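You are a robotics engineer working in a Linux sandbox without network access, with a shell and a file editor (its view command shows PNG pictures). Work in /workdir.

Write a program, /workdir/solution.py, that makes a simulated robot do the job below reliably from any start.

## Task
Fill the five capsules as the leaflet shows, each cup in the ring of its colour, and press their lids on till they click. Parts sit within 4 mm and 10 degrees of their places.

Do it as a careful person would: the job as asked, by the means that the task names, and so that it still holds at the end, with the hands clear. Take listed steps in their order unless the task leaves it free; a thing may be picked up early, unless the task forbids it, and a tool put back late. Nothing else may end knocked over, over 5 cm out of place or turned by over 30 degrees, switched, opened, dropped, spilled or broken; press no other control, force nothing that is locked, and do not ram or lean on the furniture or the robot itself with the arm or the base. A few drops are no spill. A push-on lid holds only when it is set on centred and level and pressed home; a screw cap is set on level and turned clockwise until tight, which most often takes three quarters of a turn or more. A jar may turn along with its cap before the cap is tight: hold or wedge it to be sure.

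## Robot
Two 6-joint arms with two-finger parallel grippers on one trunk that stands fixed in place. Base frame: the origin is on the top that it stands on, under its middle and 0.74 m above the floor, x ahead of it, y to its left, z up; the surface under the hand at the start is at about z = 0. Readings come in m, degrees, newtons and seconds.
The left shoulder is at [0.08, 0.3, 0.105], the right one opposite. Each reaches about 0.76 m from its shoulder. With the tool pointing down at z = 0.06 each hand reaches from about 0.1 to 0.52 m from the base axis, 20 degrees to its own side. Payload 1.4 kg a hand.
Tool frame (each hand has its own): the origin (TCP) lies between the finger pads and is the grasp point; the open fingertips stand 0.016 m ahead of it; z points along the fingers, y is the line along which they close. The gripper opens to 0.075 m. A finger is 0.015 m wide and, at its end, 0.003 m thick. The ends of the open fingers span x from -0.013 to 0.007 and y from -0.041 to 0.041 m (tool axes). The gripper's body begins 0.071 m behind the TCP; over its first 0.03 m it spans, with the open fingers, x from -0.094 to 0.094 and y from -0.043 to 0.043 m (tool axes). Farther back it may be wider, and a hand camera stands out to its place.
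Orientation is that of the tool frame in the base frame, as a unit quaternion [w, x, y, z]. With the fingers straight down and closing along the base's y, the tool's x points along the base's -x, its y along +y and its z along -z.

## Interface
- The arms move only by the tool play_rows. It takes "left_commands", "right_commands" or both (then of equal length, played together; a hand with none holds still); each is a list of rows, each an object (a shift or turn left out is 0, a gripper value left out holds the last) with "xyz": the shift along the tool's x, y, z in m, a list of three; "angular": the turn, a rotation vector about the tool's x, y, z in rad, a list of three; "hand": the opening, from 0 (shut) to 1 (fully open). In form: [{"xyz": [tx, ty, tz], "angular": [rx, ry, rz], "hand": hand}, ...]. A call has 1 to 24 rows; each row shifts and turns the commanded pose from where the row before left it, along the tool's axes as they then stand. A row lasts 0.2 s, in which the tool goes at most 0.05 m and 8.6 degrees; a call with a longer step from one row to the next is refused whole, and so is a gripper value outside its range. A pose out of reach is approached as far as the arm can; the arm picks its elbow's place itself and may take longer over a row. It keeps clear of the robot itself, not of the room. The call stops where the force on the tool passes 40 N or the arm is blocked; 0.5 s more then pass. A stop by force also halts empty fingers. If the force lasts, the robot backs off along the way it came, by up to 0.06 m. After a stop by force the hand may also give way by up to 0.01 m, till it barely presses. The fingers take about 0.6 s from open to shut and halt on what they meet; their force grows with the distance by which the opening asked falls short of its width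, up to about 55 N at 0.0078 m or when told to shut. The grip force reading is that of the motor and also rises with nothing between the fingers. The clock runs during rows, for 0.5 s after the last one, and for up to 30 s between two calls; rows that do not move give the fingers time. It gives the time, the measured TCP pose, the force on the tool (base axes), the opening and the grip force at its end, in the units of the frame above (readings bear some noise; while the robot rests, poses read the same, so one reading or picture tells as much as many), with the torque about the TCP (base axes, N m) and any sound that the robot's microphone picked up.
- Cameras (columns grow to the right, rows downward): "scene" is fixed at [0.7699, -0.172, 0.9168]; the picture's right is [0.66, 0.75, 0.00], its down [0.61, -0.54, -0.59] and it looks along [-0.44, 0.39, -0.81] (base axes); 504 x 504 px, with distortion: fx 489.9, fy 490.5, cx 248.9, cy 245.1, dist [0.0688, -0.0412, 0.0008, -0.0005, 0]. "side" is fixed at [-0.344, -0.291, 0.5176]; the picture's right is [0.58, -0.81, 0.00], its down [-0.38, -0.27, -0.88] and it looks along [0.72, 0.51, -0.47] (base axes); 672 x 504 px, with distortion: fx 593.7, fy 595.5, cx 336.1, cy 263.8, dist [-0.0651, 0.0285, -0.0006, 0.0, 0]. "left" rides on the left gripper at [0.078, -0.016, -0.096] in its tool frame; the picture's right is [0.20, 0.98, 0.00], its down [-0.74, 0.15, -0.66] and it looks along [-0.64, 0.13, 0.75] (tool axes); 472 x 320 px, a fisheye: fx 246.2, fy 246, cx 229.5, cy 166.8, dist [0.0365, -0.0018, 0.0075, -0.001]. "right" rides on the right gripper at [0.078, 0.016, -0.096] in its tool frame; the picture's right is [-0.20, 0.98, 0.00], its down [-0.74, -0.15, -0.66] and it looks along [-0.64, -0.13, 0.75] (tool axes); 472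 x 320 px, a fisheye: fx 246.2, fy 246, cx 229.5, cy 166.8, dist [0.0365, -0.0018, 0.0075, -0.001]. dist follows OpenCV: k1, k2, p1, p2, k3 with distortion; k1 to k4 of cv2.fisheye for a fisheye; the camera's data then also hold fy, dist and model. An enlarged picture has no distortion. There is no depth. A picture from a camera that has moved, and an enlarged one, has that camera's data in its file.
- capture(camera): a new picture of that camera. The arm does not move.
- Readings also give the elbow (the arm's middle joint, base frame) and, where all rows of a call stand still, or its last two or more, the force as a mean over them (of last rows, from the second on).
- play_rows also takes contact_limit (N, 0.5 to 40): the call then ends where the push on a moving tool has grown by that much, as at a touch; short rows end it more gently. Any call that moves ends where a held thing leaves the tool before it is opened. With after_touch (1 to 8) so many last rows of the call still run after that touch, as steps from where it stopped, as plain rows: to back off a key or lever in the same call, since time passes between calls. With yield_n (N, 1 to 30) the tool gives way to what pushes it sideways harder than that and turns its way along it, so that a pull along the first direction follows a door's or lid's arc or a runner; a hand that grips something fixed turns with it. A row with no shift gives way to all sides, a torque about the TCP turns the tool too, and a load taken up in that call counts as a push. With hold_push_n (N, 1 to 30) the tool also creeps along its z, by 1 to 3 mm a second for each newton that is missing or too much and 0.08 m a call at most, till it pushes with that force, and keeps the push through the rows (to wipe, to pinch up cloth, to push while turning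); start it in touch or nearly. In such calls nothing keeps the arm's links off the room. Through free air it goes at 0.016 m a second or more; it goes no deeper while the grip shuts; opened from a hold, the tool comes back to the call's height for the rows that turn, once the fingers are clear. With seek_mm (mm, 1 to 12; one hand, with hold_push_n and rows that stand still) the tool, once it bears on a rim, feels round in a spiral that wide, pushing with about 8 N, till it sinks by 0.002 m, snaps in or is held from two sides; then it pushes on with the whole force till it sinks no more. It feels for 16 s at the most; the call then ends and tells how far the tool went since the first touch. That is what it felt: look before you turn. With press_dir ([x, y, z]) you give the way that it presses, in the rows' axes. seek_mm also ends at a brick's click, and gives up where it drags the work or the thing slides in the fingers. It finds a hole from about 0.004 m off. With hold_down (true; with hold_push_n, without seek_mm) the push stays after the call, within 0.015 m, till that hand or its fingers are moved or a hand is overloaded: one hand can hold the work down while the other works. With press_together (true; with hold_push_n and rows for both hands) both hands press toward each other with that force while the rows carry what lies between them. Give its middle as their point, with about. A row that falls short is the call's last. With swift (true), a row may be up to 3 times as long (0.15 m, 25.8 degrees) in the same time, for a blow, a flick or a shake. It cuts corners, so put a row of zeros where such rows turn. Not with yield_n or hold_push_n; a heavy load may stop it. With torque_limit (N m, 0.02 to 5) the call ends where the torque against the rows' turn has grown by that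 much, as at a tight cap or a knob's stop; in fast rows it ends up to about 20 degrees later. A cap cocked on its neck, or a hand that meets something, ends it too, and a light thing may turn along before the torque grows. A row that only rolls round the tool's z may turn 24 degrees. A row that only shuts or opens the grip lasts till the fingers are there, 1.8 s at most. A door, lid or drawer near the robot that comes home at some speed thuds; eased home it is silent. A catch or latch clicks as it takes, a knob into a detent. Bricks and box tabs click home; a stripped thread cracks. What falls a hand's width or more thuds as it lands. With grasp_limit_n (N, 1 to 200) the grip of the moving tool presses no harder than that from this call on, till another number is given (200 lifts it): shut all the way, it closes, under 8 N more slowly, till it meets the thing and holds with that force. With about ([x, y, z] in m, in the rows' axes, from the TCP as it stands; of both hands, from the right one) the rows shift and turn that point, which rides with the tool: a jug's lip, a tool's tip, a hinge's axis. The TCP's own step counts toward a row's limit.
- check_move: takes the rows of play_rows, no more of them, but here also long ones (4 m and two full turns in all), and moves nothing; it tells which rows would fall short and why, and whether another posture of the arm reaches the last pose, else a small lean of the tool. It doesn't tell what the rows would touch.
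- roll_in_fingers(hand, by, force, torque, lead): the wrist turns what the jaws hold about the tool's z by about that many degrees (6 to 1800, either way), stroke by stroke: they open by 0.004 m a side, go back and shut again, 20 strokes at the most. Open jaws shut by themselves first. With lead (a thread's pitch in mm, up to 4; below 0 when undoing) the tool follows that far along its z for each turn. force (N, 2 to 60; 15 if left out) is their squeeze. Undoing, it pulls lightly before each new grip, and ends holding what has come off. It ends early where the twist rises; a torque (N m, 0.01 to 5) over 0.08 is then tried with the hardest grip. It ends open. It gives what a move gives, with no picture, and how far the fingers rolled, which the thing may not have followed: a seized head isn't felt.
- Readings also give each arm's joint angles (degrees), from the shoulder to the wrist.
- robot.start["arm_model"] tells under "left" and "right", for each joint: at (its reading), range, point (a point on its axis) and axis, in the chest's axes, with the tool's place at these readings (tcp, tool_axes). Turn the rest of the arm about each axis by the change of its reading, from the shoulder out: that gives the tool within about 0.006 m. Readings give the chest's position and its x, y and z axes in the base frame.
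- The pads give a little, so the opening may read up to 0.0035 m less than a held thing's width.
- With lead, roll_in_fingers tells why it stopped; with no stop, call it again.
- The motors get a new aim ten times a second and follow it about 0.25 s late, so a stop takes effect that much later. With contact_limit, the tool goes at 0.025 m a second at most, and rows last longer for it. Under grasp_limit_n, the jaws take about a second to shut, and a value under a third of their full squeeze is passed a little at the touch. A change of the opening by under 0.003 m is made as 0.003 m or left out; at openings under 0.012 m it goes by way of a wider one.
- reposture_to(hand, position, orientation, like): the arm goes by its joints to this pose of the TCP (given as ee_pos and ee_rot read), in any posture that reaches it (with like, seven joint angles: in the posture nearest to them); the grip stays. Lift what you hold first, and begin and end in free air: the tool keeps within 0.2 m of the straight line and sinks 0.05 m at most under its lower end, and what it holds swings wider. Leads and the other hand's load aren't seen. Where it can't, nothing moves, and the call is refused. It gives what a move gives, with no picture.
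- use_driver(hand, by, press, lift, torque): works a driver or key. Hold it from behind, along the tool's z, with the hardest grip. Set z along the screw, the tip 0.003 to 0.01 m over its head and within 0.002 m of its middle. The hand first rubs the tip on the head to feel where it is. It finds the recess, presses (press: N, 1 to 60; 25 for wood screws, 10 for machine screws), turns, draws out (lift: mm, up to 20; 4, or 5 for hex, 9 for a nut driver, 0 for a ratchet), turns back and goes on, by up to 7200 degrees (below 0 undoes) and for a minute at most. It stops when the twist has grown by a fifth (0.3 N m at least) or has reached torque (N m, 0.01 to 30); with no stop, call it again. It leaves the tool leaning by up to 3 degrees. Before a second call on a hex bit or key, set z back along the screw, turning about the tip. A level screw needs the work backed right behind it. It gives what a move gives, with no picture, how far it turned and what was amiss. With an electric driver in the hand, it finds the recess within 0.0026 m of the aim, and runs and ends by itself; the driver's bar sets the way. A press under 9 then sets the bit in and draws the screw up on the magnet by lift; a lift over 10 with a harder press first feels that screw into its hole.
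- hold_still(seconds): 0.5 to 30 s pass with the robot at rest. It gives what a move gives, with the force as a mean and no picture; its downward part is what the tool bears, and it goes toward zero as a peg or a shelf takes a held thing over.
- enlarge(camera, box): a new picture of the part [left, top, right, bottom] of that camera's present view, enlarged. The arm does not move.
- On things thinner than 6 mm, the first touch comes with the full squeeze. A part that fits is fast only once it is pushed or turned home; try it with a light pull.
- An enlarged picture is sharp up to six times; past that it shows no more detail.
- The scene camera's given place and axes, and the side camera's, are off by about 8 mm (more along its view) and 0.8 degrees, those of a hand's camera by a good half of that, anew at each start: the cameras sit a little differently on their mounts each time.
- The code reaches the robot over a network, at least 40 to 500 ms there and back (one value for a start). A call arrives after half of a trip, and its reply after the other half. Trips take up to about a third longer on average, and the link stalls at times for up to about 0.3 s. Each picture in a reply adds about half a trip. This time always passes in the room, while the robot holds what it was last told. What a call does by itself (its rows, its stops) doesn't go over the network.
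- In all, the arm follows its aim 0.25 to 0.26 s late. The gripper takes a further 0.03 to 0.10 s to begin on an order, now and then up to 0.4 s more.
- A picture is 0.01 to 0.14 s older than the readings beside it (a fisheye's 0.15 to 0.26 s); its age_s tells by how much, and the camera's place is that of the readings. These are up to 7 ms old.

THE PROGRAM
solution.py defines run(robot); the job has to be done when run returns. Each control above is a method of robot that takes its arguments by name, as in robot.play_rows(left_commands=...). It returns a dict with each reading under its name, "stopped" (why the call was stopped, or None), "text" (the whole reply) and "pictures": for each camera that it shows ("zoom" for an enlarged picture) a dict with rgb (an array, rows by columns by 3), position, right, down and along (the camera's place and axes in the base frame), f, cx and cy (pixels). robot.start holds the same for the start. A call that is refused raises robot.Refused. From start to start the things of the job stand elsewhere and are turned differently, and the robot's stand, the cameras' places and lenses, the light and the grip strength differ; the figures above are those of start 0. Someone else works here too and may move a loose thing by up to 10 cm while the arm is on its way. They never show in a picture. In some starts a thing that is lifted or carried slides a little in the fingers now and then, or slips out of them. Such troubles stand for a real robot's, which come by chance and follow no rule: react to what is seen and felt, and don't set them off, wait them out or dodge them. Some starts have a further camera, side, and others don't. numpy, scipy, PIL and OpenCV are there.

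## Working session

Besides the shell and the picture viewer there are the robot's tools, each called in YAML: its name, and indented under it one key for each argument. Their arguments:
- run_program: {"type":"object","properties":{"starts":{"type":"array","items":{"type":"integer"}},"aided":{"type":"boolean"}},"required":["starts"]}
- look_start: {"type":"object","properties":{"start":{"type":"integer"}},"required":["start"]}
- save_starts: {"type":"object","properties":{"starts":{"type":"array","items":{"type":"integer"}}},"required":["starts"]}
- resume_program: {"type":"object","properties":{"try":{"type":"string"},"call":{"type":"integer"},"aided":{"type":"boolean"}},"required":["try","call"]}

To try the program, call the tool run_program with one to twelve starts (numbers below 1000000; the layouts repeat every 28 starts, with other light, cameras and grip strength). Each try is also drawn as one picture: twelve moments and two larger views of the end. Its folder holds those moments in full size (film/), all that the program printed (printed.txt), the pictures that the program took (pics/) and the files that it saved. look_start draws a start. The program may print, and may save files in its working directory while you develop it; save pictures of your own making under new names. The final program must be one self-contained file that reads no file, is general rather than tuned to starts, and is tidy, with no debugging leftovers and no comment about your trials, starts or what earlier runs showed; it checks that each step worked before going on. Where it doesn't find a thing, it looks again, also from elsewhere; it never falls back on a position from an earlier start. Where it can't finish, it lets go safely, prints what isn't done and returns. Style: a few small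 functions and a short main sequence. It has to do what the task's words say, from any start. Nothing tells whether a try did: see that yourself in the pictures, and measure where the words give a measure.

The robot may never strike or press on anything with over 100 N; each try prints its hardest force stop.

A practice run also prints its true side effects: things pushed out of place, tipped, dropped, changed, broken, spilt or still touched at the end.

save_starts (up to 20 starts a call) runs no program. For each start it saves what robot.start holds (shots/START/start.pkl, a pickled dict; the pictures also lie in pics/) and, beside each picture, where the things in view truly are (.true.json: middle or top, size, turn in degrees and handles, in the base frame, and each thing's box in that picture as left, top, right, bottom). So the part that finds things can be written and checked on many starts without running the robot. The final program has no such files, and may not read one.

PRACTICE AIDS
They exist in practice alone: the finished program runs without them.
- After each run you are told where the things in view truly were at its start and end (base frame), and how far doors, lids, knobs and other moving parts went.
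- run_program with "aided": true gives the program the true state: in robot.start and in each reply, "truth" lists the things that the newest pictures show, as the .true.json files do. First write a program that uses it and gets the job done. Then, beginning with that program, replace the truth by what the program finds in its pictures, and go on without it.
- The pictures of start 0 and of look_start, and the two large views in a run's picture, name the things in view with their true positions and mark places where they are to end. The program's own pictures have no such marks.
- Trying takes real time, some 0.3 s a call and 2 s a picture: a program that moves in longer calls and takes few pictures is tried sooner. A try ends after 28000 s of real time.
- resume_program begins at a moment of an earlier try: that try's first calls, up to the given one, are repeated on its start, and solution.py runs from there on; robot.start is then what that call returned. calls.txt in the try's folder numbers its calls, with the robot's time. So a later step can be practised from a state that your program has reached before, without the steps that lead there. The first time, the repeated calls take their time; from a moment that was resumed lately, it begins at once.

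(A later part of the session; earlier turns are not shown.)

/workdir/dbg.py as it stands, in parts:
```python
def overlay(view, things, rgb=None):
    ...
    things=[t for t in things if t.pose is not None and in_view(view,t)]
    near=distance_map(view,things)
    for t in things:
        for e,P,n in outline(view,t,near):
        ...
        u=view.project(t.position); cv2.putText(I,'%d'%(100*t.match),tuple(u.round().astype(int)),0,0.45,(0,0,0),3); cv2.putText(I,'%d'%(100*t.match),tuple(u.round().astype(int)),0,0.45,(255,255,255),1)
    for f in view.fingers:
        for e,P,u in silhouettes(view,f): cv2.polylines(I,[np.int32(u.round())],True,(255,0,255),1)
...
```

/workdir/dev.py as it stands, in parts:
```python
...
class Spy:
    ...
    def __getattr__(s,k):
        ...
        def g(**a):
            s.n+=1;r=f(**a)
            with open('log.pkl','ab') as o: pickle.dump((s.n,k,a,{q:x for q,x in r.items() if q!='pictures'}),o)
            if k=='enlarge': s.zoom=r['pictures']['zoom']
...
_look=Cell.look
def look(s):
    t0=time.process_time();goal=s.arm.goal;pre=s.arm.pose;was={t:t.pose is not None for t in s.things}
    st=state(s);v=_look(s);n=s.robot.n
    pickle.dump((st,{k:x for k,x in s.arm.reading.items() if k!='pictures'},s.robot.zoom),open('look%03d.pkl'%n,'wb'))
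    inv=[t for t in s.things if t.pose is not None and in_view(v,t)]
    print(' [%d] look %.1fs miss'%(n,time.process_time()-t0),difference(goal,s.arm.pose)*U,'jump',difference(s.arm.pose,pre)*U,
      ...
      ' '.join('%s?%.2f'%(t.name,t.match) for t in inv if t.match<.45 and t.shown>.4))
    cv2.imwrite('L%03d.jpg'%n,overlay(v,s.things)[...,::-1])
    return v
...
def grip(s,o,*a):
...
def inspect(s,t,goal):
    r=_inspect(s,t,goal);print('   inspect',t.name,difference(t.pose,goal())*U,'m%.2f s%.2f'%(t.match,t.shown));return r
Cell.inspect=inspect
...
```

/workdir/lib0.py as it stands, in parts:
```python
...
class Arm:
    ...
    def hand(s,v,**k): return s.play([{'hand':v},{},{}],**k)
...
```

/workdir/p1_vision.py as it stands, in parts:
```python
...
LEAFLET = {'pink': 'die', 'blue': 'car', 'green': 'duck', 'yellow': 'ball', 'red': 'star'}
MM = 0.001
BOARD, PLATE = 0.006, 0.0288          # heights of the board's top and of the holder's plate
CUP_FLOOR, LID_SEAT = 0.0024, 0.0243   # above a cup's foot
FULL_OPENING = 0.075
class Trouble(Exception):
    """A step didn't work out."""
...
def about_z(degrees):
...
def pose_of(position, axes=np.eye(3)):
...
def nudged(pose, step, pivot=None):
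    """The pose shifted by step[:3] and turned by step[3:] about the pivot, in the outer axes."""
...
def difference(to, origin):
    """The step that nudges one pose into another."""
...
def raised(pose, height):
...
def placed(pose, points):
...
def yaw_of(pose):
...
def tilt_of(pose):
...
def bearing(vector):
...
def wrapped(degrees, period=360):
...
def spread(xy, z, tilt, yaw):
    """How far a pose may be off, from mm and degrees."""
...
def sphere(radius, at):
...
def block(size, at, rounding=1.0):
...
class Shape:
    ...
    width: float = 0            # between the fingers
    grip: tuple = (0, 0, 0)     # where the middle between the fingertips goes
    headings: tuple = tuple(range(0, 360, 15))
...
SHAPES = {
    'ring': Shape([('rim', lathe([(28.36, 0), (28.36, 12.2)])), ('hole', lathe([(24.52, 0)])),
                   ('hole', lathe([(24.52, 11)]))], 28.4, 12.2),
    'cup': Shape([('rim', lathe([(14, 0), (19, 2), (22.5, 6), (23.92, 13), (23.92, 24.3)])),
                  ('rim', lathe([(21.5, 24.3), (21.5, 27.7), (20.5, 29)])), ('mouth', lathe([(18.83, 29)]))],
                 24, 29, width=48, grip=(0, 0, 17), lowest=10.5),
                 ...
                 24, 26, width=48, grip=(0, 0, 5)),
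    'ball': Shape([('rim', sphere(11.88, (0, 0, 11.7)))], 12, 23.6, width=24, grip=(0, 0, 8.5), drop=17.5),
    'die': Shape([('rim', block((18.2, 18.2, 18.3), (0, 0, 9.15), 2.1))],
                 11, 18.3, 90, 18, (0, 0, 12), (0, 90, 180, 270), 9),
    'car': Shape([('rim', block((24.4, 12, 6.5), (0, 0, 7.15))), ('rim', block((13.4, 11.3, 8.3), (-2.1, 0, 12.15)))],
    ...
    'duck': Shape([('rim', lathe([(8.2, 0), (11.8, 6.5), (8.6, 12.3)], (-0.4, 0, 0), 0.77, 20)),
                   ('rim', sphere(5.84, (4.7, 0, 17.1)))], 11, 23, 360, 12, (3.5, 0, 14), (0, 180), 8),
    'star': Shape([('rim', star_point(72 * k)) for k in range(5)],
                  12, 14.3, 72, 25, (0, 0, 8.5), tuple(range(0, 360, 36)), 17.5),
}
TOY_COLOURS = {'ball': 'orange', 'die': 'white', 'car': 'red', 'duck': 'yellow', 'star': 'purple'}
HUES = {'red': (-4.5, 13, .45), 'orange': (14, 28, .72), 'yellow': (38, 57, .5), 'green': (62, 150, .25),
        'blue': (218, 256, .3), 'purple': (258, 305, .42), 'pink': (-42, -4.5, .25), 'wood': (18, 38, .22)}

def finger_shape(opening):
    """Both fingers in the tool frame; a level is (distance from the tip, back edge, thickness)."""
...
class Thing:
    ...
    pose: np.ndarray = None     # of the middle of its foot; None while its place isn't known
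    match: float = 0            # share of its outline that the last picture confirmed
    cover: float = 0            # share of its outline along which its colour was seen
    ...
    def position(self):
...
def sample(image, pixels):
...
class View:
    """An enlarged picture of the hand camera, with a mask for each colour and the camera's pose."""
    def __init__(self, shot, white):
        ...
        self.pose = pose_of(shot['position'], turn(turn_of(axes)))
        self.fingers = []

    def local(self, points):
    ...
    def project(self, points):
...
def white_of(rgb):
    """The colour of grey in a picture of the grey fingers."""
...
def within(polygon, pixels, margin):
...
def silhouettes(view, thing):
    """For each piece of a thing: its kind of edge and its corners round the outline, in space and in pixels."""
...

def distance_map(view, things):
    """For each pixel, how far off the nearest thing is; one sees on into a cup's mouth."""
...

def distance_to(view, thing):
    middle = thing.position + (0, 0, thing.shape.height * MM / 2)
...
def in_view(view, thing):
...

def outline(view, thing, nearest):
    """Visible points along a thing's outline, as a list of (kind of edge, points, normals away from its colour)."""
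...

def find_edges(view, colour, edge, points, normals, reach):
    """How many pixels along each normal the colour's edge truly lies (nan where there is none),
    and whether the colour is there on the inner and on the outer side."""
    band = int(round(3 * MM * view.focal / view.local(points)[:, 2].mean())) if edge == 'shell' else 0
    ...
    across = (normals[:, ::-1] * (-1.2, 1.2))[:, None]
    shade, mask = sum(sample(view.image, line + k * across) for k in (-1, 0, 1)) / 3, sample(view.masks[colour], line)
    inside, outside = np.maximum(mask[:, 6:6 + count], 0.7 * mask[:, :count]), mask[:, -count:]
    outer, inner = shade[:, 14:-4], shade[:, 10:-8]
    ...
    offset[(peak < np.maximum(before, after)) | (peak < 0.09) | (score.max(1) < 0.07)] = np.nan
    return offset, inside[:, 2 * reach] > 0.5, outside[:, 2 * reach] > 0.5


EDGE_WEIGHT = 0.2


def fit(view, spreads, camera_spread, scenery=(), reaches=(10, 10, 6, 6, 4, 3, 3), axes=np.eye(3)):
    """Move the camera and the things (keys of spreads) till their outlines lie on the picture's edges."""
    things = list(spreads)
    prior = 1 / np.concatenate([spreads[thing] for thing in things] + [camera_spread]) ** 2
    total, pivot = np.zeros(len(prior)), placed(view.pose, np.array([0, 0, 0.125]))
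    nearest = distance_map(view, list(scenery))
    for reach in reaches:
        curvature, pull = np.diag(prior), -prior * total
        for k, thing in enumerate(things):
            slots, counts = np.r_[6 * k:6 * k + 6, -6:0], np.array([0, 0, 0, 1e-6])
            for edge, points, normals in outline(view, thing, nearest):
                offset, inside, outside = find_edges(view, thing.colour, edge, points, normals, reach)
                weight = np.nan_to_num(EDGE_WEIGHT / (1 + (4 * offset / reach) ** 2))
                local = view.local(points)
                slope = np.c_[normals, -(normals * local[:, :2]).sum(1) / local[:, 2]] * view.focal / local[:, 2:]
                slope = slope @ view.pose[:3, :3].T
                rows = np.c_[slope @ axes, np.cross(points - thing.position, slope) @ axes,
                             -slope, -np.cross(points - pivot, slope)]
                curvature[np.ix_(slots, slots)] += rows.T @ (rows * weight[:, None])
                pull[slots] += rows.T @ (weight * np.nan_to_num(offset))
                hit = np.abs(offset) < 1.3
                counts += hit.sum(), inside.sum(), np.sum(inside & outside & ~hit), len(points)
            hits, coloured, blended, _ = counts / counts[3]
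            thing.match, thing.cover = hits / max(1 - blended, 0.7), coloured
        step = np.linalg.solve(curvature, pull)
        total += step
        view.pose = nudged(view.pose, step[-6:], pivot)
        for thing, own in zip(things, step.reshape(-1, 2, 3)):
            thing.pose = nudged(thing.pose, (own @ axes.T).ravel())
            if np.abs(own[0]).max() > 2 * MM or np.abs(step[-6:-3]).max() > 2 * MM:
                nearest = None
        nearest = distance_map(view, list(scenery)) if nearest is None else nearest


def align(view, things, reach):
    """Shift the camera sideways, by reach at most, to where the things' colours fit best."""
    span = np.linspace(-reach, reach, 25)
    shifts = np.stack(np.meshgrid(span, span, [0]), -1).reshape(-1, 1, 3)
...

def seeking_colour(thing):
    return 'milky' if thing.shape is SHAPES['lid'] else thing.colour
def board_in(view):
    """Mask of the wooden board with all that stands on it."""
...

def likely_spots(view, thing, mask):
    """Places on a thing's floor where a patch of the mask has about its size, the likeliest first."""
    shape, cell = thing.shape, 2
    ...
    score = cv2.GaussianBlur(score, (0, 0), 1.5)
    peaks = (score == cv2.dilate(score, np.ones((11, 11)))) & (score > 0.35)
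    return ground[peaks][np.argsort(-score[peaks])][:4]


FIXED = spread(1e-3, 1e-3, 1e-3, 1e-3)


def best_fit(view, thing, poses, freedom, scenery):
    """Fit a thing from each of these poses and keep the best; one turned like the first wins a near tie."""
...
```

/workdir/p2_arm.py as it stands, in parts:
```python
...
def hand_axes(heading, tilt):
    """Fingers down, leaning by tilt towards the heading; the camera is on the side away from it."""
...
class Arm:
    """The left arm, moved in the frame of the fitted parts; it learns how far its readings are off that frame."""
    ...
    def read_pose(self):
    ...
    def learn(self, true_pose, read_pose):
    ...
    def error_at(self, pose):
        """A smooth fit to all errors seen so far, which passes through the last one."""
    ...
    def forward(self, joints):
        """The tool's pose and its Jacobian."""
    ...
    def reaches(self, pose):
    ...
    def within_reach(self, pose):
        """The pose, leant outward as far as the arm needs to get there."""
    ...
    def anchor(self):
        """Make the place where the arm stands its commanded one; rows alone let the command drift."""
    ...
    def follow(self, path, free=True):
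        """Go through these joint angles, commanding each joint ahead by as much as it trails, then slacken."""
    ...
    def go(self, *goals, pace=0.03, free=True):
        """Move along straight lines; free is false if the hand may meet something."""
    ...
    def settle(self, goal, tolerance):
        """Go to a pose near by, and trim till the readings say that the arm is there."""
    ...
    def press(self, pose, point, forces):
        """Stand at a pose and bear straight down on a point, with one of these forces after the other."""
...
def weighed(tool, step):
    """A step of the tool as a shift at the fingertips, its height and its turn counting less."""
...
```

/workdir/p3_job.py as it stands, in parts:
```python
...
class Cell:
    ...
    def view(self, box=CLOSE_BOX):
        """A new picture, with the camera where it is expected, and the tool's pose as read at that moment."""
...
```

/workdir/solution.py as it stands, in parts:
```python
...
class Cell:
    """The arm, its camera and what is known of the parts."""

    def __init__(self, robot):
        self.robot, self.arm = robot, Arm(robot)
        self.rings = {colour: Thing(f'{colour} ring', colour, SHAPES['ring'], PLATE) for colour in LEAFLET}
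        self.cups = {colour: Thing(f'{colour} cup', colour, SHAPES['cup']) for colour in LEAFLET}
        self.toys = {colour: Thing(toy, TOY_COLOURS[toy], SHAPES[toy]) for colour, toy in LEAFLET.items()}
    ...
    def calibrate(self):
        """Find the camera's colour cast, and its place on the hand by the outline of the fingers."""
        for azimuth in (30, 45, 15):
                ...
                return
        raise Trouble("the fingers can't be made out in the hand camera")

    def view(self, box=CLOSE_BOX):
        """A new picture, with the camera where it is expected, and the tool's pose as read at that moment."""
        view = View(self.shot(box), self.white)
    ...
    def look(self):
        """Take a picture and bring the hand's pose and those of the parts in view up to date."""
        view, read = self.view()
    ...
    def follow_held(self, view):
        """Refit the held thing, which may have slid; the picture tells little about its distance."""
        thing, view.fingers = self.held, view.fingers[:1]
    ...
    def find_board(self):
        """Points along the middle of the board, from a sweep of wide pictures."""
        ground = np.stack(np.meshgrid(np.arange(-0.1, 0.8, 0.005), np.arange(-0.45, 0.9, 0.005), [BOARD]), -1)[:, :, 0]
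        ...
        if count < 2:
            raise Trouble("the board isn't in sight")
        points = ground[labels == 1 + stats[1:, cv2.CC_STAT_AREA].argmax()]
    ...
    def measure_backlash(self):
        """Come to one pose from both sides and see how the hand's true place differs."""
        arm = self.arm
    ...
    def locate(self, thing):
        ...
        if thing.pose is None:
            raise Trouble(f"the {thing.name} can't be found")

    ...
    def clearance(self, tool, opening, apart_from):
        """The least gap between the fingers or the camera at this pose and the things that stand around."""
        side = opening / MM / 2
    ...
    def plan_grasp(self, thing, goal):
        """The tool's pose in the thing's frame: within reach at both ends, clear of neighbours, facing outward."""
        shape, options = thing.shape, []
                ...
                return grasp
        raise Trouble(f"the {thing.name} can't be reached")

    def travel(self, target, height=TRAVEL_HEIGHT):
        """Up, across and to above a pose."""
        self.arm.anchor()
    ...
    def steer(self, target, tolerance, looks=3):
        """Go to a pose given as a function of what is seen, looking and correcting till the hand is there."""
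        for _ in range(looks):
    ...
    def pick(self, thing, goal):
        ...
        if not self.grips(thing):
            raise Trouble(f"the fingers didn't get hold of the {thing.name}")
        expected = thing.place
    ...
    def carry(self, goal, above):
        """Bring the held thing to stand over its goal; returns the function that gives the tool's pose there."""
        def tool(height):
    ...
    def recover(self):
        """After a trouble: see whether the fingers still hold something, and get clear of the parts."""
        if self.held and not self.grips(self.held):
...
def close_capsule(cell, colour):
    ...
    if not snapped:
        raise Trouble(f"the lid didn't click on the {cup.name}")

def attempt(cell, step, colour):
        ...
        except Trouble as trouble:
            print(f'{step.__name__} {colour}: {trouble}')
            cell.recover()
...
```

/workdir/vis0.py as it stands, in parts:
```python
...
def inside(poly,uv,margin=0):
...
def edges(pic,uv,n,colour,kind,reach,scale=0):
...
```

```bash
cd /workdir && grep -h '^MAP' runs/025_start*/printed.txt | sed 's/  */ /g' | cut -c1-190; cp p1_vision.py old/p1_b.py; cp p2_arm.py old/p2_b.py; cp p3_job.py old/p3_b.py; cp dev.py old/dev_b.py; tail -8 runs/025_start3/solution.py; cat t10.py | head -30
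```

```text
MAP yaw -136.0 pink ring [ 0. 32.]; blue ring [67.9 32.1]; green ring [-68.1 32.1]; yellow ring [ 34. -29.9]; red ring [-33.9 -29.9]; pink cup [-345.8 38.5]; blue cup [-345.2 -38.3]; green c
MAP yaw -135.6 pink ring [ 0. 32.]; blue ring [68. 32.1]; green ring [-67.8 32.1]; yellow ring [ 34.1 -29.7]; red ring [-33.8 -29.7]; pink cup [-344.3 38.6]; blue cup [-344.2 -37.9]; green c
MAP yaw -140.3 pink ring [-0. 32.]; blue ring [68.2 32.1]; green ring [-68.1 32.1]; yellow ring [ 34.7 -29.9]; red ring [-33.5 -29.9]; pink cup [-349.8 39.1]; blue cup [-349.2 -38.8]; green 
MAP yaw -134.3 pink ring [-0. 32.]; blue ring [67.9 32.2]; green ring [-68. 32.2]; yellow ring [ 34. -29.8]; red ring [-33.9 -29.9]; pink cup [-344.2 38.3]; blue cup [-344.1 -38. ]; green cu
MAP yaw -135.8 pink ring [-0. 32.]; blue ring [67.8 31.9]; green ring [-68.2 31.9]; yellow ring [ 34.1 -30.1]; red ring [-33.9 -30.2]; pink cup [-347.7 39.8]; blue cup [-348.1 -37.5]; green 
MAP yaw -129.3 pink ring [-0. 32.]; blue ring [68.1 32. ]; green ring [-67.7 32. ]; yellow ring [ 34.2 -30. ]; red ring [-33.5 -30.1]; pink cup [-341.3 37.6]; blue cup ?; green cup ?; yellow
MAP yaw -135.5 pink ring [-0. 32.]; blue ring [67.9 31.9]; green ring [-68. 31.9]; yellow ring [ 34.1 -29.9]; red ring [-33.8 -30.1]; pink cup [-343.1 36.9]; blue cup [-342.6 -39.5]; green c
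    cell=Cell(Spy(robot));truth(cell)
    cell.calibrate();cell.survey();dump(cell);save(cell,'survey');print(np.degrees(cell.arm.backlash).round(2).tolist())
    for step,order in((set_cup,LEAFLET),(put_toy,['yellow','green','blue','red','pink']),(close_capsule,['pink','green','blue','red','yellow'])):
        for c in order:
            ok=attempt(cell,step,c);truth(cell);save(cell,'%s %s %s'%(step.__name__,c,ok))
            if not ok and cell.held: cell.arm.grip(.07);cell.held=None
    cell.travel(cell.around_shoulder(30,.13));truth(cell)
    print(' \n'*700)
from replay import *
ims=[]
for a in sys.argv[1:]:
    run,n=a.split(':');c,v=relook(run,int(n))
    b=board_in(v)
    I=overlay(v,c.things)
    M=np.zeros(I.shape,np.uint8)
    for k,col in dict(wood=(90,60,30),red=(255,0,0),pink=(255,150,200),green=(0,255,0),blue=(0,0,255),yellow=(255,255,0),orange=(255,128,0),purple=(150,0,255),milky=(255,255,255)).items(): M[v.masks[k]>0]=col
    M[b==0]//=2
    ims+=[I,M]
    known=[t for t in c.standing() if in_view(v,t)]
    for t in c.things:
        if t.pose is None and 'cup' in t.name:
            sp=likely_spots(v,t,v.masks[t.colour]*b)
            for s in sp:
                t.pose=pose_of(s);fit(v,{t:spread(10,6,.1,20)},FIXED,known,(12,8,6,4,3,3));print(a,t.name,v.project(s).round(),t.position*1e3,round(t.match,2),round(t.shown,2))
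            if not len(sp): print(a,t.name,'no spots')
mont(ims,4,'v/a.png')
```

```bash
cd /workdir && python - <<'E'
s=open('p1_vision.py').read()
def rep(a,b,cnt=1):
    global s
    assert s.count(a)>=1,a
    s=s.replace(a,b) if cnt==0 else s.replace(a,b,cnt)
rep("""                   ('rim', sphere(5.84, (4.7, 0, 17.1)))], 11, 23,""","""                   ('rim', sphere(5.84, (4.7, 0, 17.1))), ('beak', block((5, 4.6, 1.6), (11.5, 0, 16.1), 0.5))],
                  11, 23,""")
rep("grip=(0, 0, 8.5), drop=17.5)","grip=(0, 0, 8.5), drop=21)")
rep("tuple(range(0, 360, 36)), 17.5)","tuple(range(0, 360, 36)), 21)")
rep("(0, 90, 180, 270), 9)","(0, 90, 180, 270), 10)")
rep("""'pink': (-42, -4.5, .25), 'wood': (18, 38, .22)}""","""'pink': (-42, -4.5, .25), 'wood': (18, 38, .22),
        'beak': (10, 32, .64)}
HOLLOW = ('hole', 'mouth')""")
rep("""    match: float = 0            # share""","""    settled: bool = False       # part of the holder, or seen to be in its place there
    match: float = 0            # share""")
i=s.index("def distance_map(");j=s.index("def distance_to(")
s=s[:i]+'''def covers(view, thing, pixels):
    solid, through = np.zeros(len(pixels), bool), []
    for edge, _, polygon in silhouettes(view, thing):
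        if edge == 'hole':
            through.append(within(polygon, pixels, -2))
        else:
            solid |= within(polygon, pixels, 2)
    return solid & ~np.all(through, 0) if through else solid


class Scenery:
    """Things in a view, and for each pixel how far off the nearest is; one sees on into a cup's mouth."""

    def __init__(self, view, things):
        self.things, self.nearest = things, np.full((view.size, view.size), 9, np.float32)
        for thing in things + view.fingers:
            layer, distance = np.full_like(self.nearest, 9), 0 if thing in view.fingers else distance_to(view, thing)
            for edge, _, pixels in silhouettes(view, thing):
                polygon = np.int32(pixels.round())
                cv2.fillConvexPoly(layer, polygon, {'hole': 9, 'mouth': distance + 0.02}.get(edge, distance))
                if edge not in HOLLOW:
                    cv2.polylines(layer, [polygon], True, distance, 9 if distance == 0 else 5)
            np.minimum(self.nearest, layer, out=self.nearest)


'''+s[j:]
i=s.index("def outline(");j=s.index("def find_edges(")
s=s[:i]+'''def along_outline(view, edge, corners, polygon):
    """Evenly spread points round one piece, and their normals in the picture, which point away from its colour."""
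    side = np.roll(polygon, -1, 0) - polygon
    length = np.linalg.norm(side, axis=1) + 1e-9
    run = np.r_[0, np.cumsum(length)]
    along = np.arange(1, run[-1], np.clip(run[-1] / 80, 2.5, 8))
    k = np.searchsorted(run, along) - 1
    points = corners[k] + ((along - run[k]) / length[k])[:, None] * (np.roll(corners, -1, 0) - corners)[k]
    return points, (side[:, ::-1] * (1, -1) / length[:, None])[k] * (-1 if edge in HOLLOW else 1)


def outline(view, thing, scenery):
    """The part of a thing's outline that is neither hidden nor set against its own colour,
    as a list of (kind of edge, points, normals)."""
    pieces, visible, whole = silhouettes(view, thing), [], 0
    alike = [other for other in scenery.things if other.colour == thing.colour and other is not thing]
    for edge, corners, polygon in pieces:
        points, normals = along_outline(view, edge, corners, polygon)
        pixels = view.project(points)
        keep = (points - thing.position) @ thing.pose[:3, 2] > thing.shape.lowest * MM
        for other_edge, _, other in pieces:
            if other is not polygon and (other_edge in HOLLOW) == (edge in HOLLOW):
                keep &= within(other, pixels, -0.5) if edge == 'hole' else ~within(other, pixels, 0.5)
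        whole += keep.sum()
        column, row = np.clip(pixels, 0, view.size - 1).astype(int).T
        keep &= np.abs(pixels - view.size / 2).max(1) < view.size / 2 - 8
        keep &= scenery.nearest[row, column] > distance_to(view, thing) - 0.001
        for other in alike if edge != 'mouth' else []:
            keep &= ~covers(view, other, pixels + 3 * normals)
        if keep.any():
            visible.append((edge, points[keep], normals[keep]))
    thing.shown = sum(len(points) for _, points, _ in visible) / max(whole, 1)
    return visible


'''+s[j:]
rep('''    and whether the colour is there on the inner and on the outer side."""''','''    and whether the colour is there on the inner side."""''')
rep("""    shade, mask = sum(sample(view.image, line + k * across) for k in (-1, 0, 1)) / 3, sample(view.masks[colour], line)
""","""    shade = sum(sample(view.image, line + k * across) for k in (-1, 0, 1)) / 3
    mask = sample(view.masks['beak' if edge == 'beak' else colour], line)
""")
rep("return offset, inside[:, 2 * reach] > 0.5, outside[:, 2 * reach] > 0.5","return offset, inside[:, 2 * reach] > 0.5")
i=s.index("EDGE_WEIGHT = 0.2");j=s.index("def seeking_colour(")
s=s[:i]+'''EDGE_WEIGHT = 0.2
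FIXED = spread(1e-3, 1e-3, 1e-3, 1e-3)


def fit(view, spreads, camera_spread, known=(), reaches=(10, 10, 6, 6, 4, 3, 3), axes=np.eye(3)):
    """Move the camera and the things (keys of spreads) till their outlines lie on the picture's edges."""
    things = list(spreads)
    prior = 1 / np.concatenate([spreads[thing] for thing in things] + [camera_spread]) ** 2
    total, pivot = np.zeros(len(prior)), placed(view.pose, np.array([0, 0, 0.125]))
    scenery = Scenery(view, list(known))
    for reach in reaches:
        curvature, pull = np.diag(prior), -prior * total
        for k, thing in enumerate(things):
            slots, counts = np.r_[6 * k:6 * k + 6, -6:0], np.array([0, 0, 1e-6])
            for edge, points, normals in outline(view, thing, scenery):
                offset, coloured = find_edges(view, thing.colour, edge, points, normals, reach)
                weight = np.nan_to_num(EDGE_WEIGHT / (1 + (4 * offset / reach) ** 2))
                local = view.local(points)
                slope = np.c_[normals, -(normals * local[:, :2]).sum(1) / local[:, 2]] * view.focal / local[:, 2:]
                slope = slope @ view.pose[:3, :3].T
                rows = np.c_[slope @ axes, np.cross(points - thing.position, slope) @ axes,
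                             -slope, -np.cross(points - pivot, slope)]
                curvature[np.ix_(slots, slots)] += rows.T @ (rows * weight[:, None])
                pull[slots] += rows.T @ (weight * np.nan_to_num(offset))
                counts += np.sum(np.abs(offset) < 1.3), coloured.sum(), len(points)
            thing.match, thing.cover = counts[:2] / counts[2]
        step = np.linalg.solve(curvature, pull)
        total += step
        view.pose = nudged(view.pose, step[-6:], pivot)
        for thing, own in zip(things, step.reshape(-1, 2, 3)):
            thing.pose = nudged(thing.pose, (own @ axes.T).ravel())
        if np.abs(step.reshape(-1, 6)[:, :3]).max() > 1.5 * MM:
            scenery = Scenery(view, list(known))


def best_shift(view, things, scenery, reach):
    """The level shift, by reach at most, after which the things' colours fit the picture best."""
    span = np.linspace(-reach, reach, 2 * int(min(reach / MM, 12 + reach / 0.008)) + 1)
    shifts = np.stack(np.meshgrid(span, span, [0]), -1).reshape(-1, 1, 3)
    score = -3 * np.linalg.norm(shifts[:, 0], axis=1) / reach
    for thing in things:
        mask = cv2.blur(view.masks[seeking_colour(thing)], (5, 5))
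        for edge, points, normals in outline(view, thing, scenery):
            if edge != 'mouth':
                pixels = view.project(points[::2] + shifts)
                score += (sample(mask, pixels - 5 * normals[::2]) - sample(mask, pixels + 5 * normals[::2])).sum(1)
    return shifts[score.argmax(), 0]


'''+s[j:]
rep("""FIXED = spread(1e-3, 1e-3, 1e-3, 1e-3)


def best_fit(""","def best_fit(")
i=s.index("def best_fit(")
s=s[:i]+'''def best_fit(view, thing, poses, freedom, known, least_shown):
    """Fit a thing from each of these poses and keep the best; one turned like the first wins a near tie."""
    best = (0, 0, 0, None)
    for pose in poses:
        thing.pose = pose
        fit(view, {thing: freedom}, FIXED, known, (10, 8, 6, 4, 3, 3))
        score = thing.match - 0.04 * np.linalg.norm(difference(thing.pose, poses[0])[3:])
        if thing.shown > least_shown and score > best[0]:
            best = (score, thing.match, thing.shown, thing.pose)
    _, thing.match, thing.shown, thing.pose = best


def turned_poses(thing, position, yaw):
    turns = sorted(np.arange(-thing.shape.symmetry / 2, thing.shape.symmetry / 2, 18), key=abs)
    return [pose_of(position, about_z(yaw + extra)) for extra in turns or [0]]


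def filled(mask):
    contours = cv2.findContours(np.uint8(mask), cv2.RETR_EXTERNAL, cv2.CHAIN_APPROX_SIMPLE)[0]
    return cv2.drawContours(np.zeros(mask.shape, np.float32), contours, -1, 1, -1)


def search(view, thing, known, region, yaw):
    """Look for a thing that stands in a region of the picture; its pose stays None if it isn't there."""
    scenery, poses = Scenery(view, known), []
    mask = view.masks[seeking_colour(thing)] * (scenery.nearest > 8)
    for spot in likely_spots(view, thing, mask if thing.shape is SHAPES['ring'] else filled(mask)):
        if sample(region, view.project(spot[None, None]))[0, 0] > 0.5:
            thing.pose = pose_of(spot, about_z(yaw))
            poses += turned_poses(thing, spot + best_shift(view, [thing], scenery, thing.shape.radius * MM / 2), yaw)
    best_fit(view, thing, poses, spread(10, 6, 0.1, 20), known, 0.6)
    if thing.match < 0.5:
        thing.pose = None
        return
    ray = thing.position - view.pose[:3, 3]
    thing.pose[:3, 3] += ray * (thing.floor - thing.position[2]) / ray[2]
'''
open('p1_vision.py','w').write(s)
E
sed -i 's/near=distance_map(view,things)/near=Scenery(view,things)/' dbg.py; grep -n "distance_map\|align(" p*.py
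```

```text
p3_job.py:91:            align(view, known, reach)
```

```bash
cd /workdir && python - <<'E'
s=open('p1_vision.py').read()
def rep(a,b):
    global s
    assert s.count(a)==1,(s.count(a),a)
    s=s.replace(a,b)
rep("""        self.fingers = []
""","""        self.hand = np.full((self.size, self.size), 9, np.float32)     # 0 where the hand and its load hide the room
""")
i=s.index("class Scenery:");j=s.index("def distance_to(")
s=s[:i]+'''def distance_map(view, thing, distance, margin):
    """A thing's distance where it covers the picture, else 9; one sees on into a cup's mouth."""
    layer = np.full_like(view.hand, 9)
    for edge, _, pixels in silhouettes(view, thing):
        polygon = np.int32(pixels.round())
        cv2.fillConvexPoly(layer, polygon, {'hole': 9, 'mouth': distance + 0.02}.get(edge, distance))
        if edge not in HOLLOW:
            cv2.polylines(layer, [polygon], True, distance, 2 * margin + 1)
    return layer


class Scenery:
    """Things in a view, and for each pixel how far off the nearest of them is."""

    def __init__(self, view, things):
        self.things, self.nearest = things, view.hand.copy()
        for thing in things:
            np.minimum(self.nearest, distance_map(view, thing, distance_to(view, thing), 2), out=self.nearest)


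'''+s[j:]
rep("def along_outline(view, edge, corners, polygon):","def along_outline(edge, corners, polygon):")
rep("along_outline(view, edge, corners, polygon)","along_outline(edge, corners, polygon)")
rep('''def likely_spots(view, thing, mask):
    """Places on a thing's floor where a patch of the mask has about its size, the likeliest first."""''','''def likely_spots(view, thing, mask, region):
    """Places in a region of a thing's floor where a patch of the mask has about its size, the likeliest first."""''')
rep("""(score > 0.35)
""","""(score > 0.35) & (sample(region, view.project(ground)) > 0.5)
""")
rep("""    for spot in likely_spots(view, thing, mask if thing.shape is SHAPES['ring'] else filled(mask)):
        if sample(region, view.project(spot[None, None]))[0, 0] > 0.5:
            thing.pose = pose_of(spot, about_z(yaw))
            poses += turned_poses(thing, spot + best_shift(view, [thing], scenery, thing.shape.radius * MM / 2), yaw)
""","""    for spot in likely_spots(view, thing, filled(mask) if thing.shape is SHAPES['cup'] else mask, region):
        thing.pose = pose_of(spot, about_z(yaw))
        poses += turned_poses(thing, spot + best_shift(view, [thing], scenery, thing.shape.radius * MM / 2), yaw)
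""")
open('p1_vision.py','w').write(s)
E
cat > p3_job.py <<'E'


# ---------------------------------------------------------------- finding the parts

CLOSE_BOX, WIDE_BOX, FINGER_BOX = [101, 0, 361, 260], [76, 0, 396, 320], [131, 50, 331, 250]
SIDE_BOXES = [[11, 0, 271, 260], [191, 0, 451, 260]]
TRAVEL_HEIGHT = 0.13
GRIP_FORCE = 15


def freedom(thing, xy, yaw):
    return FIXED if thing.settled or thing.shown < 0.4 else spread(xy, 0.1, 0.1, yaw)


class Cell:
    """The arm, its camera and what is known of the parts."""

    def __init__(self, robot):
        self.robot, self.arm = robot, Arm(robot)
        self.rings = {colour: Thing(f'{colour} ring', colour, SHAPES['ring'], PLATE) for colour in LEAFLET}
        self.cups = {colour: Thing(f'{colour} cup', colour, SHAPES['cup']) for colour in LEAFLET}
        self.toys = {colour: Thing(toy, TOY_COLOURS[toy], SHAPES[toy]) for colour, toy in LEAFLET.items()}
        self.lids = [Thing('lid', 'white', SHAPES['lid']) for _ in LEAFLET]
        self.things = [*self.rings.values(), *self.cups.values(), *self.lids, *self.toys.values()]
        self.lid_of, self.spots = {}, []
        self.held = self.hold = self.white = self.mount = self.told_mount = None

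    def shot(self, box):
        return self.robot.enlarge(camera='left', box=box)['pictures']['zoom']

    def around_shoulder(self, azimuth, height):
        centre = self.arm.points[0] * (1, 1, 0)
        return pose_of(centre + about_z(azimuth) @ (0.3, 0, height), hand_axes(azimuth, 0))

    def calibrate(self):
        """Find the camera's colour cast, and its place on the hand by the outline of the fingers."""
        for azimuth in (30, 45, 15):
            self.arm.go(self.around_shoulder(azimuth, 0.12))
            shot = self.shot(FINGER_BOX)
            self.white = white_of(shot['rgb'])
            view = View(shot, self.white)
            view.pose = self.told_mount = np.linalg.inv(self.arm.read_pose()) @ view.pose
            tips = Thing('fingertips', 'dark', Shape(finger_shape(self.arm.opening).parts[::3], 0, 0), pose=np.eye(4))
            fit(view, {tips: FIXED}, spread(8, 8, 0.5, 0.5), reaches=(60, 60, 40, 40, 20, 20, 10, 10, 6, 4, 3, 3))
            self.mount = view.pose
            if tips.match > 0.75:
                return
        raise Trouble("the fingers can't be made out in the hand camera")

    def view(self, box):
        """A new picture, with the camera where it is expected, and the tool's pose as read at that moment."""
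        view = View(self.shot(box), self.white)
        read = view.pose @ np.linalg.inv(self.told_mount)
        view.pose = nudged(read, self.arm.error_at(self.arm.goal)) @ self.mount
        view.hand = self.fingers_in(view)
        if self.held:
            self.held.pose = self.tool_of(view) @ self.hold
            view.hand = np.minimum(view.hand, distance_map(view, self.held, 0, 5))
        return view, read

    def tool_of(self, view):
        return view.pose @ np.linalg.inv(self.mount)

    def fingers_in(self, view):
        return distance_map(view, Thing('fingers', 'dark', finger_shape(self.arm.opening), pose=self.tool_of(view)), 0, 4)

    def standing(self):
        """The things whose place is known, but for the held one and the toys that are in their cups."""
        return [thing for thing in self.things
                if thing.pose is not None and thing is not self.held and not (thing.settled and thing.shape.drop)]

    def seen_in(self, view):
        return [thing for thing in self.standing() if in_view(view, thing)]

    def holder_yaw(self):
        left, right = self.rings['green'].pose, self.rings['blue'].pose
        return 0 if left is None or right is None else bearing(right[:3, 3] - left[:3, 3])

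    def look(self, box=CLOSE_BOX, refit_held=True):
        """Take a picture and bring the hand's pose and those of the parts in view up to date."""
        view, read = self.view(box)
        if self.seen_in(view):
            self.register(view, self.seen_in(view))
        found = self.search_doubtful(view)
        known = self.seen_in(view)
        spreads, before = {thing: freedom(thing, 10 if thing in found else 1.5, 8) for thing in known}, {}
        before = {thing: thing.pose for thing in known}
        fit(view, spreads, spread(4, 4, 1, 1), known)
        for thing in known:
            thing.pose = thing.pose if thing.match > 0.4 else before[thing]
        if any(thing.match > 0.5 and thing.shown > 0.3 for thing in known):
            self.arm.learn(self.tool_of(view), read)
        if self.held:
            self.held.pose = self.tool_of(view) @ self.hold
            if not self.grips(self.held):
                raise Trouble(f'the {self.held.name} has slipped out')
            if refit_held:
                self.follow_held(view, known)
        return view

    def register(self, view, known):
        """Fit the camera to the known things."""
        expected = view.pose
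        for reach in (0.02, 0.04):
            view.pose = expected.copy()
            view.pose[:3, 3] -= best_shift(view, known, Scenery(view, known), reach)
            fit(view, dict.fromkeys(known, FIXED), spread(6, 6, 1.5, 1.5), known, (16, 12, 8))
            fit(view, {thing: freedom(thing, 1, 5) for thing in known}, spread(4, 4, 1, 1), known, (8, 6, 4))
            if sum(thing.match * thing.shown for thing in known) > 0.4 * sum(thing.shown for thing in known):
                break

    def search_doubtful(self, view):
        """Search the picture for the things that are missing or don't fit it well; returns those found."""
        doubtful = {thing: (thing.pose, thing.cover) for thing in self.seen_in(view)
                    if not thing.settled and thing.shown > 0.6 and thing.match < 0.5}
        for thing in doubtful:
            thing.pose = None
        found, board = [], board_in(view)
        for thing in self.things:
            if thing.pose is None and not thing.settled:
                search(view, thing, self.seen_in(view), board, self.holder_yaw())
                if thing.pose is not None:
                    found.append(thing)
                elif thing in doubtful and doubtful[thing][1] > 0.6:
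                    thing.pose, thing.match = doubtful[thing][0], 0
        return found

    def follow_held(self, view, known):
        """Refit the held thing, which may have slid; the picture tells little about its distance."""
        thing, view.hand = self.held, self.fingers_in(view)
        depth = 0.6 if thing.shape.radius > 20 else 0.2
        behind = [other for other in known if distance_to(view, other) > distance_to(view, thing)]
        fit(view, {thing: spread(3, depth, 1.5, 1.5)}, FIXED, behind, (14, 10, 6, 4, 3, 3), view.pose[:3, :3])
        if thing.match > 0.4:
            self.hold = np.linalg.inv(self.tool_of(view)) @ thing.pose
        thing.pose = self.tool_of(view) @ self.hold

    def find_board(self):
        """Points along the middle of the board, from a sweep of wide pictures."""
        ground = np.stack(np.meshgrid(np.arange(-0.1, 0.8, 0.005), np.arange(-0.45, 0.9, 0.005), [BOARD]), -1)[:, :, 0]
        wood = np.zeros(ground.shape[:2], bool)
        for azimuth in (10, -30, -70):
            self.arm.go(self.around_shoulder(azimuth, 0.16))
            view, _ = self.view(WIDE_BOX)
            wood |= (sample(view.masks['wood'], view.project(ground)) > 0.5) & (view.local(ground)[..., 2] > 0.05)
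        count, labels, stats, _ = cv2.connectedComponentsWithStats(np.uint8(wood))
        if count < 2:
            raise Trouble("the board isn't in sight")
        points = ground[labels == 1 + stats[1:, cv2.CC_STAT_AREA].argmax()]
        middle = points.mean(0)
        axis = np.linalg.svd(points - middle, full_matrices=False)[2][0]
        first, last = np.percentile((points - middle) @ axis, [8, 92])
        spots = [middle + axis * along for along in np.linspace(first, last, int((last - first) / 0.11) + 2)]
        self.spots = sorted(spots, key=self.arm.azimuth)

    def look_at(self, spot, outward=0, boxes=(WIDE_BOX,)):
        shoulder, heading = self.arm.points[0] * (1, 1, 0), self.arm.azimuth(spot)
        radius = np.clip(np.linalg.norm((spot - shoulder)[:2]) + outward, 0.22, 0.51)
        position = shoulder + about_z(heading) @ (radius, 0, TRAVEL_HEIGHT)
        self.arm.go(self.arm.within_reach(pose_of(position, hand_axes(heading, 5))))
        for box in boxes:
            self.look(box)

    def measure_backlash(self):
        """Come to one pose from both sides and see how the hand's true place differs."""
        arm = self.arm
        joints, loose = arm.joints(), [0, 3, 4, 5]
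        for side in (1, -1):
            arm.follow([joints + np.radians(side * offset) for offset in (1, 2, 2, 1, 0.4, 0)])
            self.look()
        scale = np.array([1, 1, 1, 0.3, 0.3, 0.3])
        jacobian, gap = arm.forward(joints)[1] * scale[:, None], (arm.errors[-2] - arm.errors[-1]) * scale
        arm.backlash[loose] = np.clip(np.linalg.lstsq(jacobian[:, loose], gap)[0], 0, np.radians(0.8))

    def survey(self):
        """Find the holder, which sets the frame for all else, then the loose parts."""
        self.find_board()
        self.look_at(self.spots[len(self.spots) // 2], -0.02)
        for ring in self.rings.values():
            self.locate(ring)
        middle = np.mean([ring.position for ring in self.rings.values()], axis=0)
        for outward in (-0.03, 0):
            self.look_at(middle, outward, [CLOSE_BOX])
        self.measure_backlash()
        for ring in self.rings.values():
            ring.settled = True
        self.find_board()
        for spot in self.spots:
            self.look_at(spot, -0.015)

    def locate(self, thing):
        """Look along the board, beginning near by, and then beside it, till the thing's place is known."""
        for outward, boxes in ((-0.015, [WIDE_BOX]), (-0.06, SIDE_BOXES), (0.04, SIDE_BOXES)):
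            here = self.arm.pose[:3, 3]
            for spot in sorted(self.spots, key=lambda spot: np.linalg.norm(spot - here)):
                if thing.pose is not None:
                    return
                self.look_at(spot, outward, boxes)
        if thing.pose is None:
            raise Trouble(f"the {thing.name} can't be found")

    def inspect(self, thing, goal):
        """Look at a thing that was just let go; returns the step from its goal to it, in mm and degrees."""
        view = self.look()
        thing.pose = goal
        known = self.seen_in(view)
        if thing.shape.drop:
            position = goal[:3, 3] + best_shift(view, [thing], Scenery(view, known), 0.009)
            best_fit(view, thing, turned_poses(thing, position, yaw_of(goal)), spread(3, 0.3, 0.3, 15), known, 0.4)
        else:
            best_fit(view, thing, [goal], spread(2, 1, 6, 1), known, 0.2)
        if thing.match < 0.4:
            thing.pose, thing.floor = None, BOARD
        step = difference(thing.place, goal)
        return np.r_[step[:3] / MM, np.degrees(step[3:])]

    # ------------------------------------------------------------ handling

    def clearance(self, tool, opening, apart_from):
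        """The least gap between the fingers or the camera at this pose and the things that stand around."""
        side = opening / MM / 2
        fingers = [(x, y * (side + thick), 16 - up) for y in (-1, 1)
                   for up, back, thick in ((0, -5, 3), (12, -15, 5), (24, -25, 7)) for x in (7, back / 2, back)]
        points = placed(tool, np.array(fingers + [(94, y, -80) for y in (-40, -16, 10)]) * MM)
        gaps = [np.maximum(np.linalg.norm((points - thing.position)[:, :2], axis=1) - thing.shape.radius * MM,
                           points[:, 2] - thing.position[2] - thing.shape.height * MM).min()
                for thing in self.standing() if thing is not apart_from]
        return min(gaps + [1])

    def plan_grasp(self, thing, goal):
        """The tool's pose in the thing's frame: within reach at both ends, clear of neighbours, facing outward."""
        shape, options = thing.shape, []
        for heading in shape.headings:
            for tilt in range(12 if shape.radius > 20 else 20, 44, 3):
                axes = hand_axes(heading, tilt)
                grasp = pose_of((shape.grip - axes @ (0.8, 0, 16)) * MM, axes)
                off = abs(wrapped(yaw_of(thing.place) + heading - self.arm.azimuth(thing.position)))
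                gap = self.clearance(thing.place @ grasp, open_width(thing), thing)
                options.append((off / 8 + tilt + 4 * max(0, 7 - gap / MM), grasp))
        for _, grasp in sorted(options, key=lambda option: option[0]):
            ends = [thing.place @ grasp] + ([goal @ grasp] if shape.symmetry else [])
            if all(self.arm.reaches(raised(end, up)) for end in ends for up in (0.025, 0)):
                return grasp
        raise Trouble(f"the {thing.name} can't be reached")

    def travel(self, target, height=TRAVEL_HEIGHT):
        """Up, across and to above a pose."""
        self.arm.anchor()
        here = self.arm.pose
        stops = [here] if np.linalg.norm(difference(target, here)[:2]) > 0.02 and here[2, 3] < height - 0.015 else []
        self.arm.go(*[self.arm.within_reach(raised(pose, height - pose[2, 3])) for pose in stops + [target]])

    def steer(self, target, tolerance, looks=3, refit_held=True):
        """Go to a pose given as a function of what is seen, looking and correcting till the hand is there."""
        for _ in range(looks):
            aim = target()
            self.arm.settle(aim, tolerance)
            self.look(refit_held=refit_held)
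            if distance(target(), aim) > 12 * MM:
                raise Trouble('a part has moved')
            if distance(target(), self.arm.pose) < 1.3 * tolerance:
                break

    def pick(self, thing, goal):
        if self.held is thing:
            return
        self.locate(thing)
        self.arm.grip(open_width(thing))
        self.travel(thing.place @ self.plan_grasp(thing, goal()))
        view = self.look()
        if thing.shape.symmetry and thing.shown > 0.6:
            poses = turned_poses(thing, thing.position, self.holder_yaw())
            best_fit(view, thing, poses, spread(3, 0.1, 0.1, 20), self.seen_in(view), 0.5)
        grasp = self.plan_grasp(thing, goal())
        if np.linalg.norm(weighed(thing.place, difference(thing.place @ grasp, self.arm.pose))[[0, 1, 5]]) > 20 * MM:
            self.travel(thing.place @ grasp)
            self.look()
        above = (thing.shape.height - thing.shape.grip[2] + 8) * MM
        self.steer(lambda: raised(thing.place @ grasp, above), 2 * MM)
        self.steer(lambda: thing.place @ grasp, 1.2 * MM)
        expected = thing.place
        self.arm.grip(0, GRIP_FORCE)
        if not self.grips(thing):
            raise Trouble(f"the fingers didn't get hold of the {thing.name}")
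        self.look()
        self.held, self.hold = thing, np.linalg.inv(self.arm.pose) @ (expected if thing.pose is None else thing.pose)

    def grips(self, thing):
        return -8 < self.arm.opening / MM - thing.shape.width < 3

    def carry(self, goal, above, tolerance):
        """Bring the held thing to stand over its goal; returns the function that gives the tool's pose there."""
        def tool(height):
            pose = goal()
            if not self.held.shape.symmetry:
                heading = self.arm.azimuth(pose[:3, 3]) + 180 - yaw_of(np.linalg.inv(self.hold))
                pose = pose_of(pose[:3, 3], about_z(heading))
            return raised(pose, height) @ np.linalg.inv(self.hold)
        self.travel(tool(0))
        self.look()
        self.steer(lambda: tool(above), tolerance, 4)
        return tool

    def release(self, gap, pose):
        """Ease the grip first, since a tight one kicks the thing as it opens."""
        for force in (6, 3, 1):
            self.arm.grip(0, force)
        self.arm.grip(self.arm.opening + gap, 1)
        self.held.floor, self.held.pose, self.held = pose[2, 3], pose, None

    def rise(self, height, pace=0.012):
        self.arm.go(self.arm.within_reach(raised(self.arm.pose, height)), pace=pace)

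    def recover(self):
        """After a trouble: see whether the fingers still hold something, and get clear of the parts."""
        if self.held and not self.grips(self.held):
            self.held.pose, self.held.floor, self.held = None, BOARD, None
        if not self.held:
            self.arm.grip(min(self.arm.opening + 0.008, FULL_OPENING))
        self.travel(self.arm.pose)
        self.look()


def open_width(thing):
    return (thing.shape.width + 11) * MM


def size(*parts):
    return float(np.linalg.norm(parts))


# ---------------------------------------------------------------- the leaflet's steps

def set_cup(cell, colour):
    cup, ring, arm = cell.cups[colour], cell.rings[colour], cell.arm

    def goal():
        return pose_of(ring.position)
    cell.pick(cup, goal)
    tool = cell.carry(goal, 0.012, 1 * MM)
    arm.go(tool(0.003), pace=0.004, free=False)
    arm.press(tool(0), ring.position, [0, 1, 1, 1])
    arm.anchor()
    cell.release(0.009, goal())
    cell.rise(0.035)
    x, y, z, roll, pitch, _ = cell.inspect(cup, goal())
    if size(x, y) > 3 or z > 3 or size(roll, pitch) > 7:
        raise Trouble(f"the {cup.name} isn't down in its ring")
    cup.pose, cup.settled = goal(), True


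def put_toy(cell, colour):
    toy, cup, arm = cell.toys[colour], cell.cups[colour], cell.arm

    def goal():
        yaw = yaw_of(toy.place)
        yaw += wrapped(cell.holder_yaw() - yaw, toy.shape.symmetry) if toy.shape.symmetry else 0
        return pose_of(cup.position + (0, 0, CUP_FLOOR), about_z(yaw))
    cell.pick(toy, goal)
    tool = cell.carry(goal, 0.03, 1 * MM)
    arm.go(tool(toy.shape.drop * MM), pace=0.004, free=False)
    cell.look(refit_held=False)
    if size(*(toy.position - cup.position)[:2]) > 1.3 * MM:
        level = arm.pose[2, 3]
        cell.steer(lambda: raised(tool(0), level - tool(0)[2, 3]), 1 * MM, 2, refit_held=False)
    place = goal()
    cell.release(0.0035, place)
    toy.settled = True
    cell.rise(0.009, 0.004)
    arm.grip(arm.opening - 0.005)
    cell.rise(0.025)
    azimuth = arm.azimuth(cup.position)
    arm.go(arm.within_reach(pose_of(cup.position + about_z(azimuth) @ [0.035, 0, 0.09], hand_axes(azimuth, 0))))
    try:
        x, y, _, _, _, turned = cell.inspect(toy, place)
        if size(x, y) > 3.5 or abs(turned) > 8:
            print(f'the {toy.name} is {size(x, y):.1f} mm and {turned:.0f} degrees off')
    except Trouble as trouble:
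        print(trouble)


def set_lid(cell, lid, cup):
    arm = cell.arm

    def goal():
        return pose_of(cup.position + (0, 0, LID_SEAT))
    cell.pick(lid, goal)
    tool = cell.carry(goal, 0.010, 0.7 * MM)
    arm.go(tool(0.003), pace=0.004, free=False)
    arm.press(tool(0), goal()[:3, 3], [0, 1, 1, 1])
    arm.anchor()
    cell.look()
    x, y, z = (lid.position - goal()[:3, 3]) / MM
    print('   lid before release', np.array([x, y, z]), tilt_of(lid.pose).round(1))
    if size(x, y) > 2 or z > 4:
        raise Trouble(f"the lid doesn't go down on the {cup.name}")
    cell.release(0.009, goal())
    cell.rise(0.035)
    x, y, z, roll, pitch, _ = cell.inspect(lid, goal())
    if size(x, y) > 2.5 or size(roll, pitch) > 5:
        raise Trouble(f"the lid doesn't sit level on the {cup.name}")
    lid.pose, lid.settled = goal(), True


def press_lid(cell, lid, cup):
    arm, top = cell.arm, lid.position + (0, 0, lid.shape.height * MM)
    axes = hand_axes(arm.azimuth(top), 3)

    def on_top(height):
        return pose_of(top + (0, 0, height) - axes @ (0.0008, 0, 0.016), axes)
    arm.grip(0)
    cell.steer(lambda: on_top(0.008), 1.2 * MM)
    arm.go(on_top(0.002), pace=0.004, free=False)
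    for force in (8, 14, 18, 21, 25, 29, 34):
        arm.press(on_top(0), top, np.linspace(0 if force == 8 else force - 3, force, 3).tolist() + [force] * 2)
        snapped = 'heard' in arm.reading['text']
        if snapped:
            break
    arm.press(on_top(0), top, np.linspace(force, 0, 6))
    arm.anchor()
    cell.rise(0.03)
    if not snapped:
        raise Trouble(f"the lid didn't click on the {cup.name}")


def close_capsule(cell, colour):
    cup = cell.cups[colour]
    if colour not in cell.lid_of:
        spare = [lid for lid in cell.lids if lid not in cell.lid_of.values()]
        cell.lid_of[colour] = max(spare, key=lambda lid: 0 if lid.pose is None else size(*lid.position - cup.position))
    lid = cell.lid_of[colour]
    if not lid.settled:
        set_lid(cell, lid, cup)
    press_lid(cell, lid, cup)


def attempt(cell, step, colour):
    for _ in range(4):
        try:
            step(cell, colour)
            return True
        except Trouble as trouble:
            print(f'{step.__name__} {colour}: {trouble}')
            cell.recover()
    return False
E
python - <<'E'
s=open('/workdir/p3_job.py').read()
s=s.replace("""        spreads, before = {thing: freedom(thing, 10 if thing in found else 1.5, 8) for thing in known}, {}
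""","""        spreads = {thing: freedom(thing, 10 if thing in found else 1.5, 8) for thing in known}
""")
open('/workdir/p3_job.py','w').write(s)
s=open('/workdir/dbg.py').read()
s=s[:s.index("    for f in view.fingers")]+"""    cv2.drawContours(I,cv2.findContours(np.uint8(view.hand<1),cv2.RETR_LIST,cv2.CHAIN_APPROX_SIMPLE)[0],-1,(255,0,255),1)
    return I
"""
open('/workdir/dbg.py','w').write(s)
s=open('/workdir/dev.py').read()
s=s.replace("def look(s):","def look(s,*a,**k):").replace("v=_look(s);","v=_look(s,*a,**k);")
s=s.replace("""print('   inspect',t.name,difference(t.pose,goal())*U,""","""print('   inspect',t.name,r,""")
s=s.replace("cv2.imwrite('L%03d.jpg'%n,overlay(v,s.things)[...,::-1])","cv2.imwrite('L%03d.jpg'%n,overlay(v,s.standing()+([s.held] if s.held else []))[...,::-1])")
s=s.replace("inv=[t for t in s.things if t.pose is not None and in_view(v,t)]","inv=s.seen_in(v)")
open('/workdir/dev.py','w').write(s)
E
grep -h "TEXT" runs/025_start*/printed.txt | cut -c1-200 | sed 's/\[[0-9]*\]//' | sort | uniq -c | sort -rn | head
```

```text
     12    TEXT ['heard: snap']
      1    TEXT ['stopped in row 8 (left hand): the held thing left the tool; the commanded pose is now the measured one']
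      1    TEXT ['stopped in row 4 (left hand): the held thing left the tool; the commanded pose is now the measured one']
      1    TEXT ['stopped in row 24 (left hand): the held thing left the tool; the commanded pose is now the measured one']
      1    TEXT ['stopped in row 2 (left hand): the held thing left the tool; the commanded pose is now the measured one']
```

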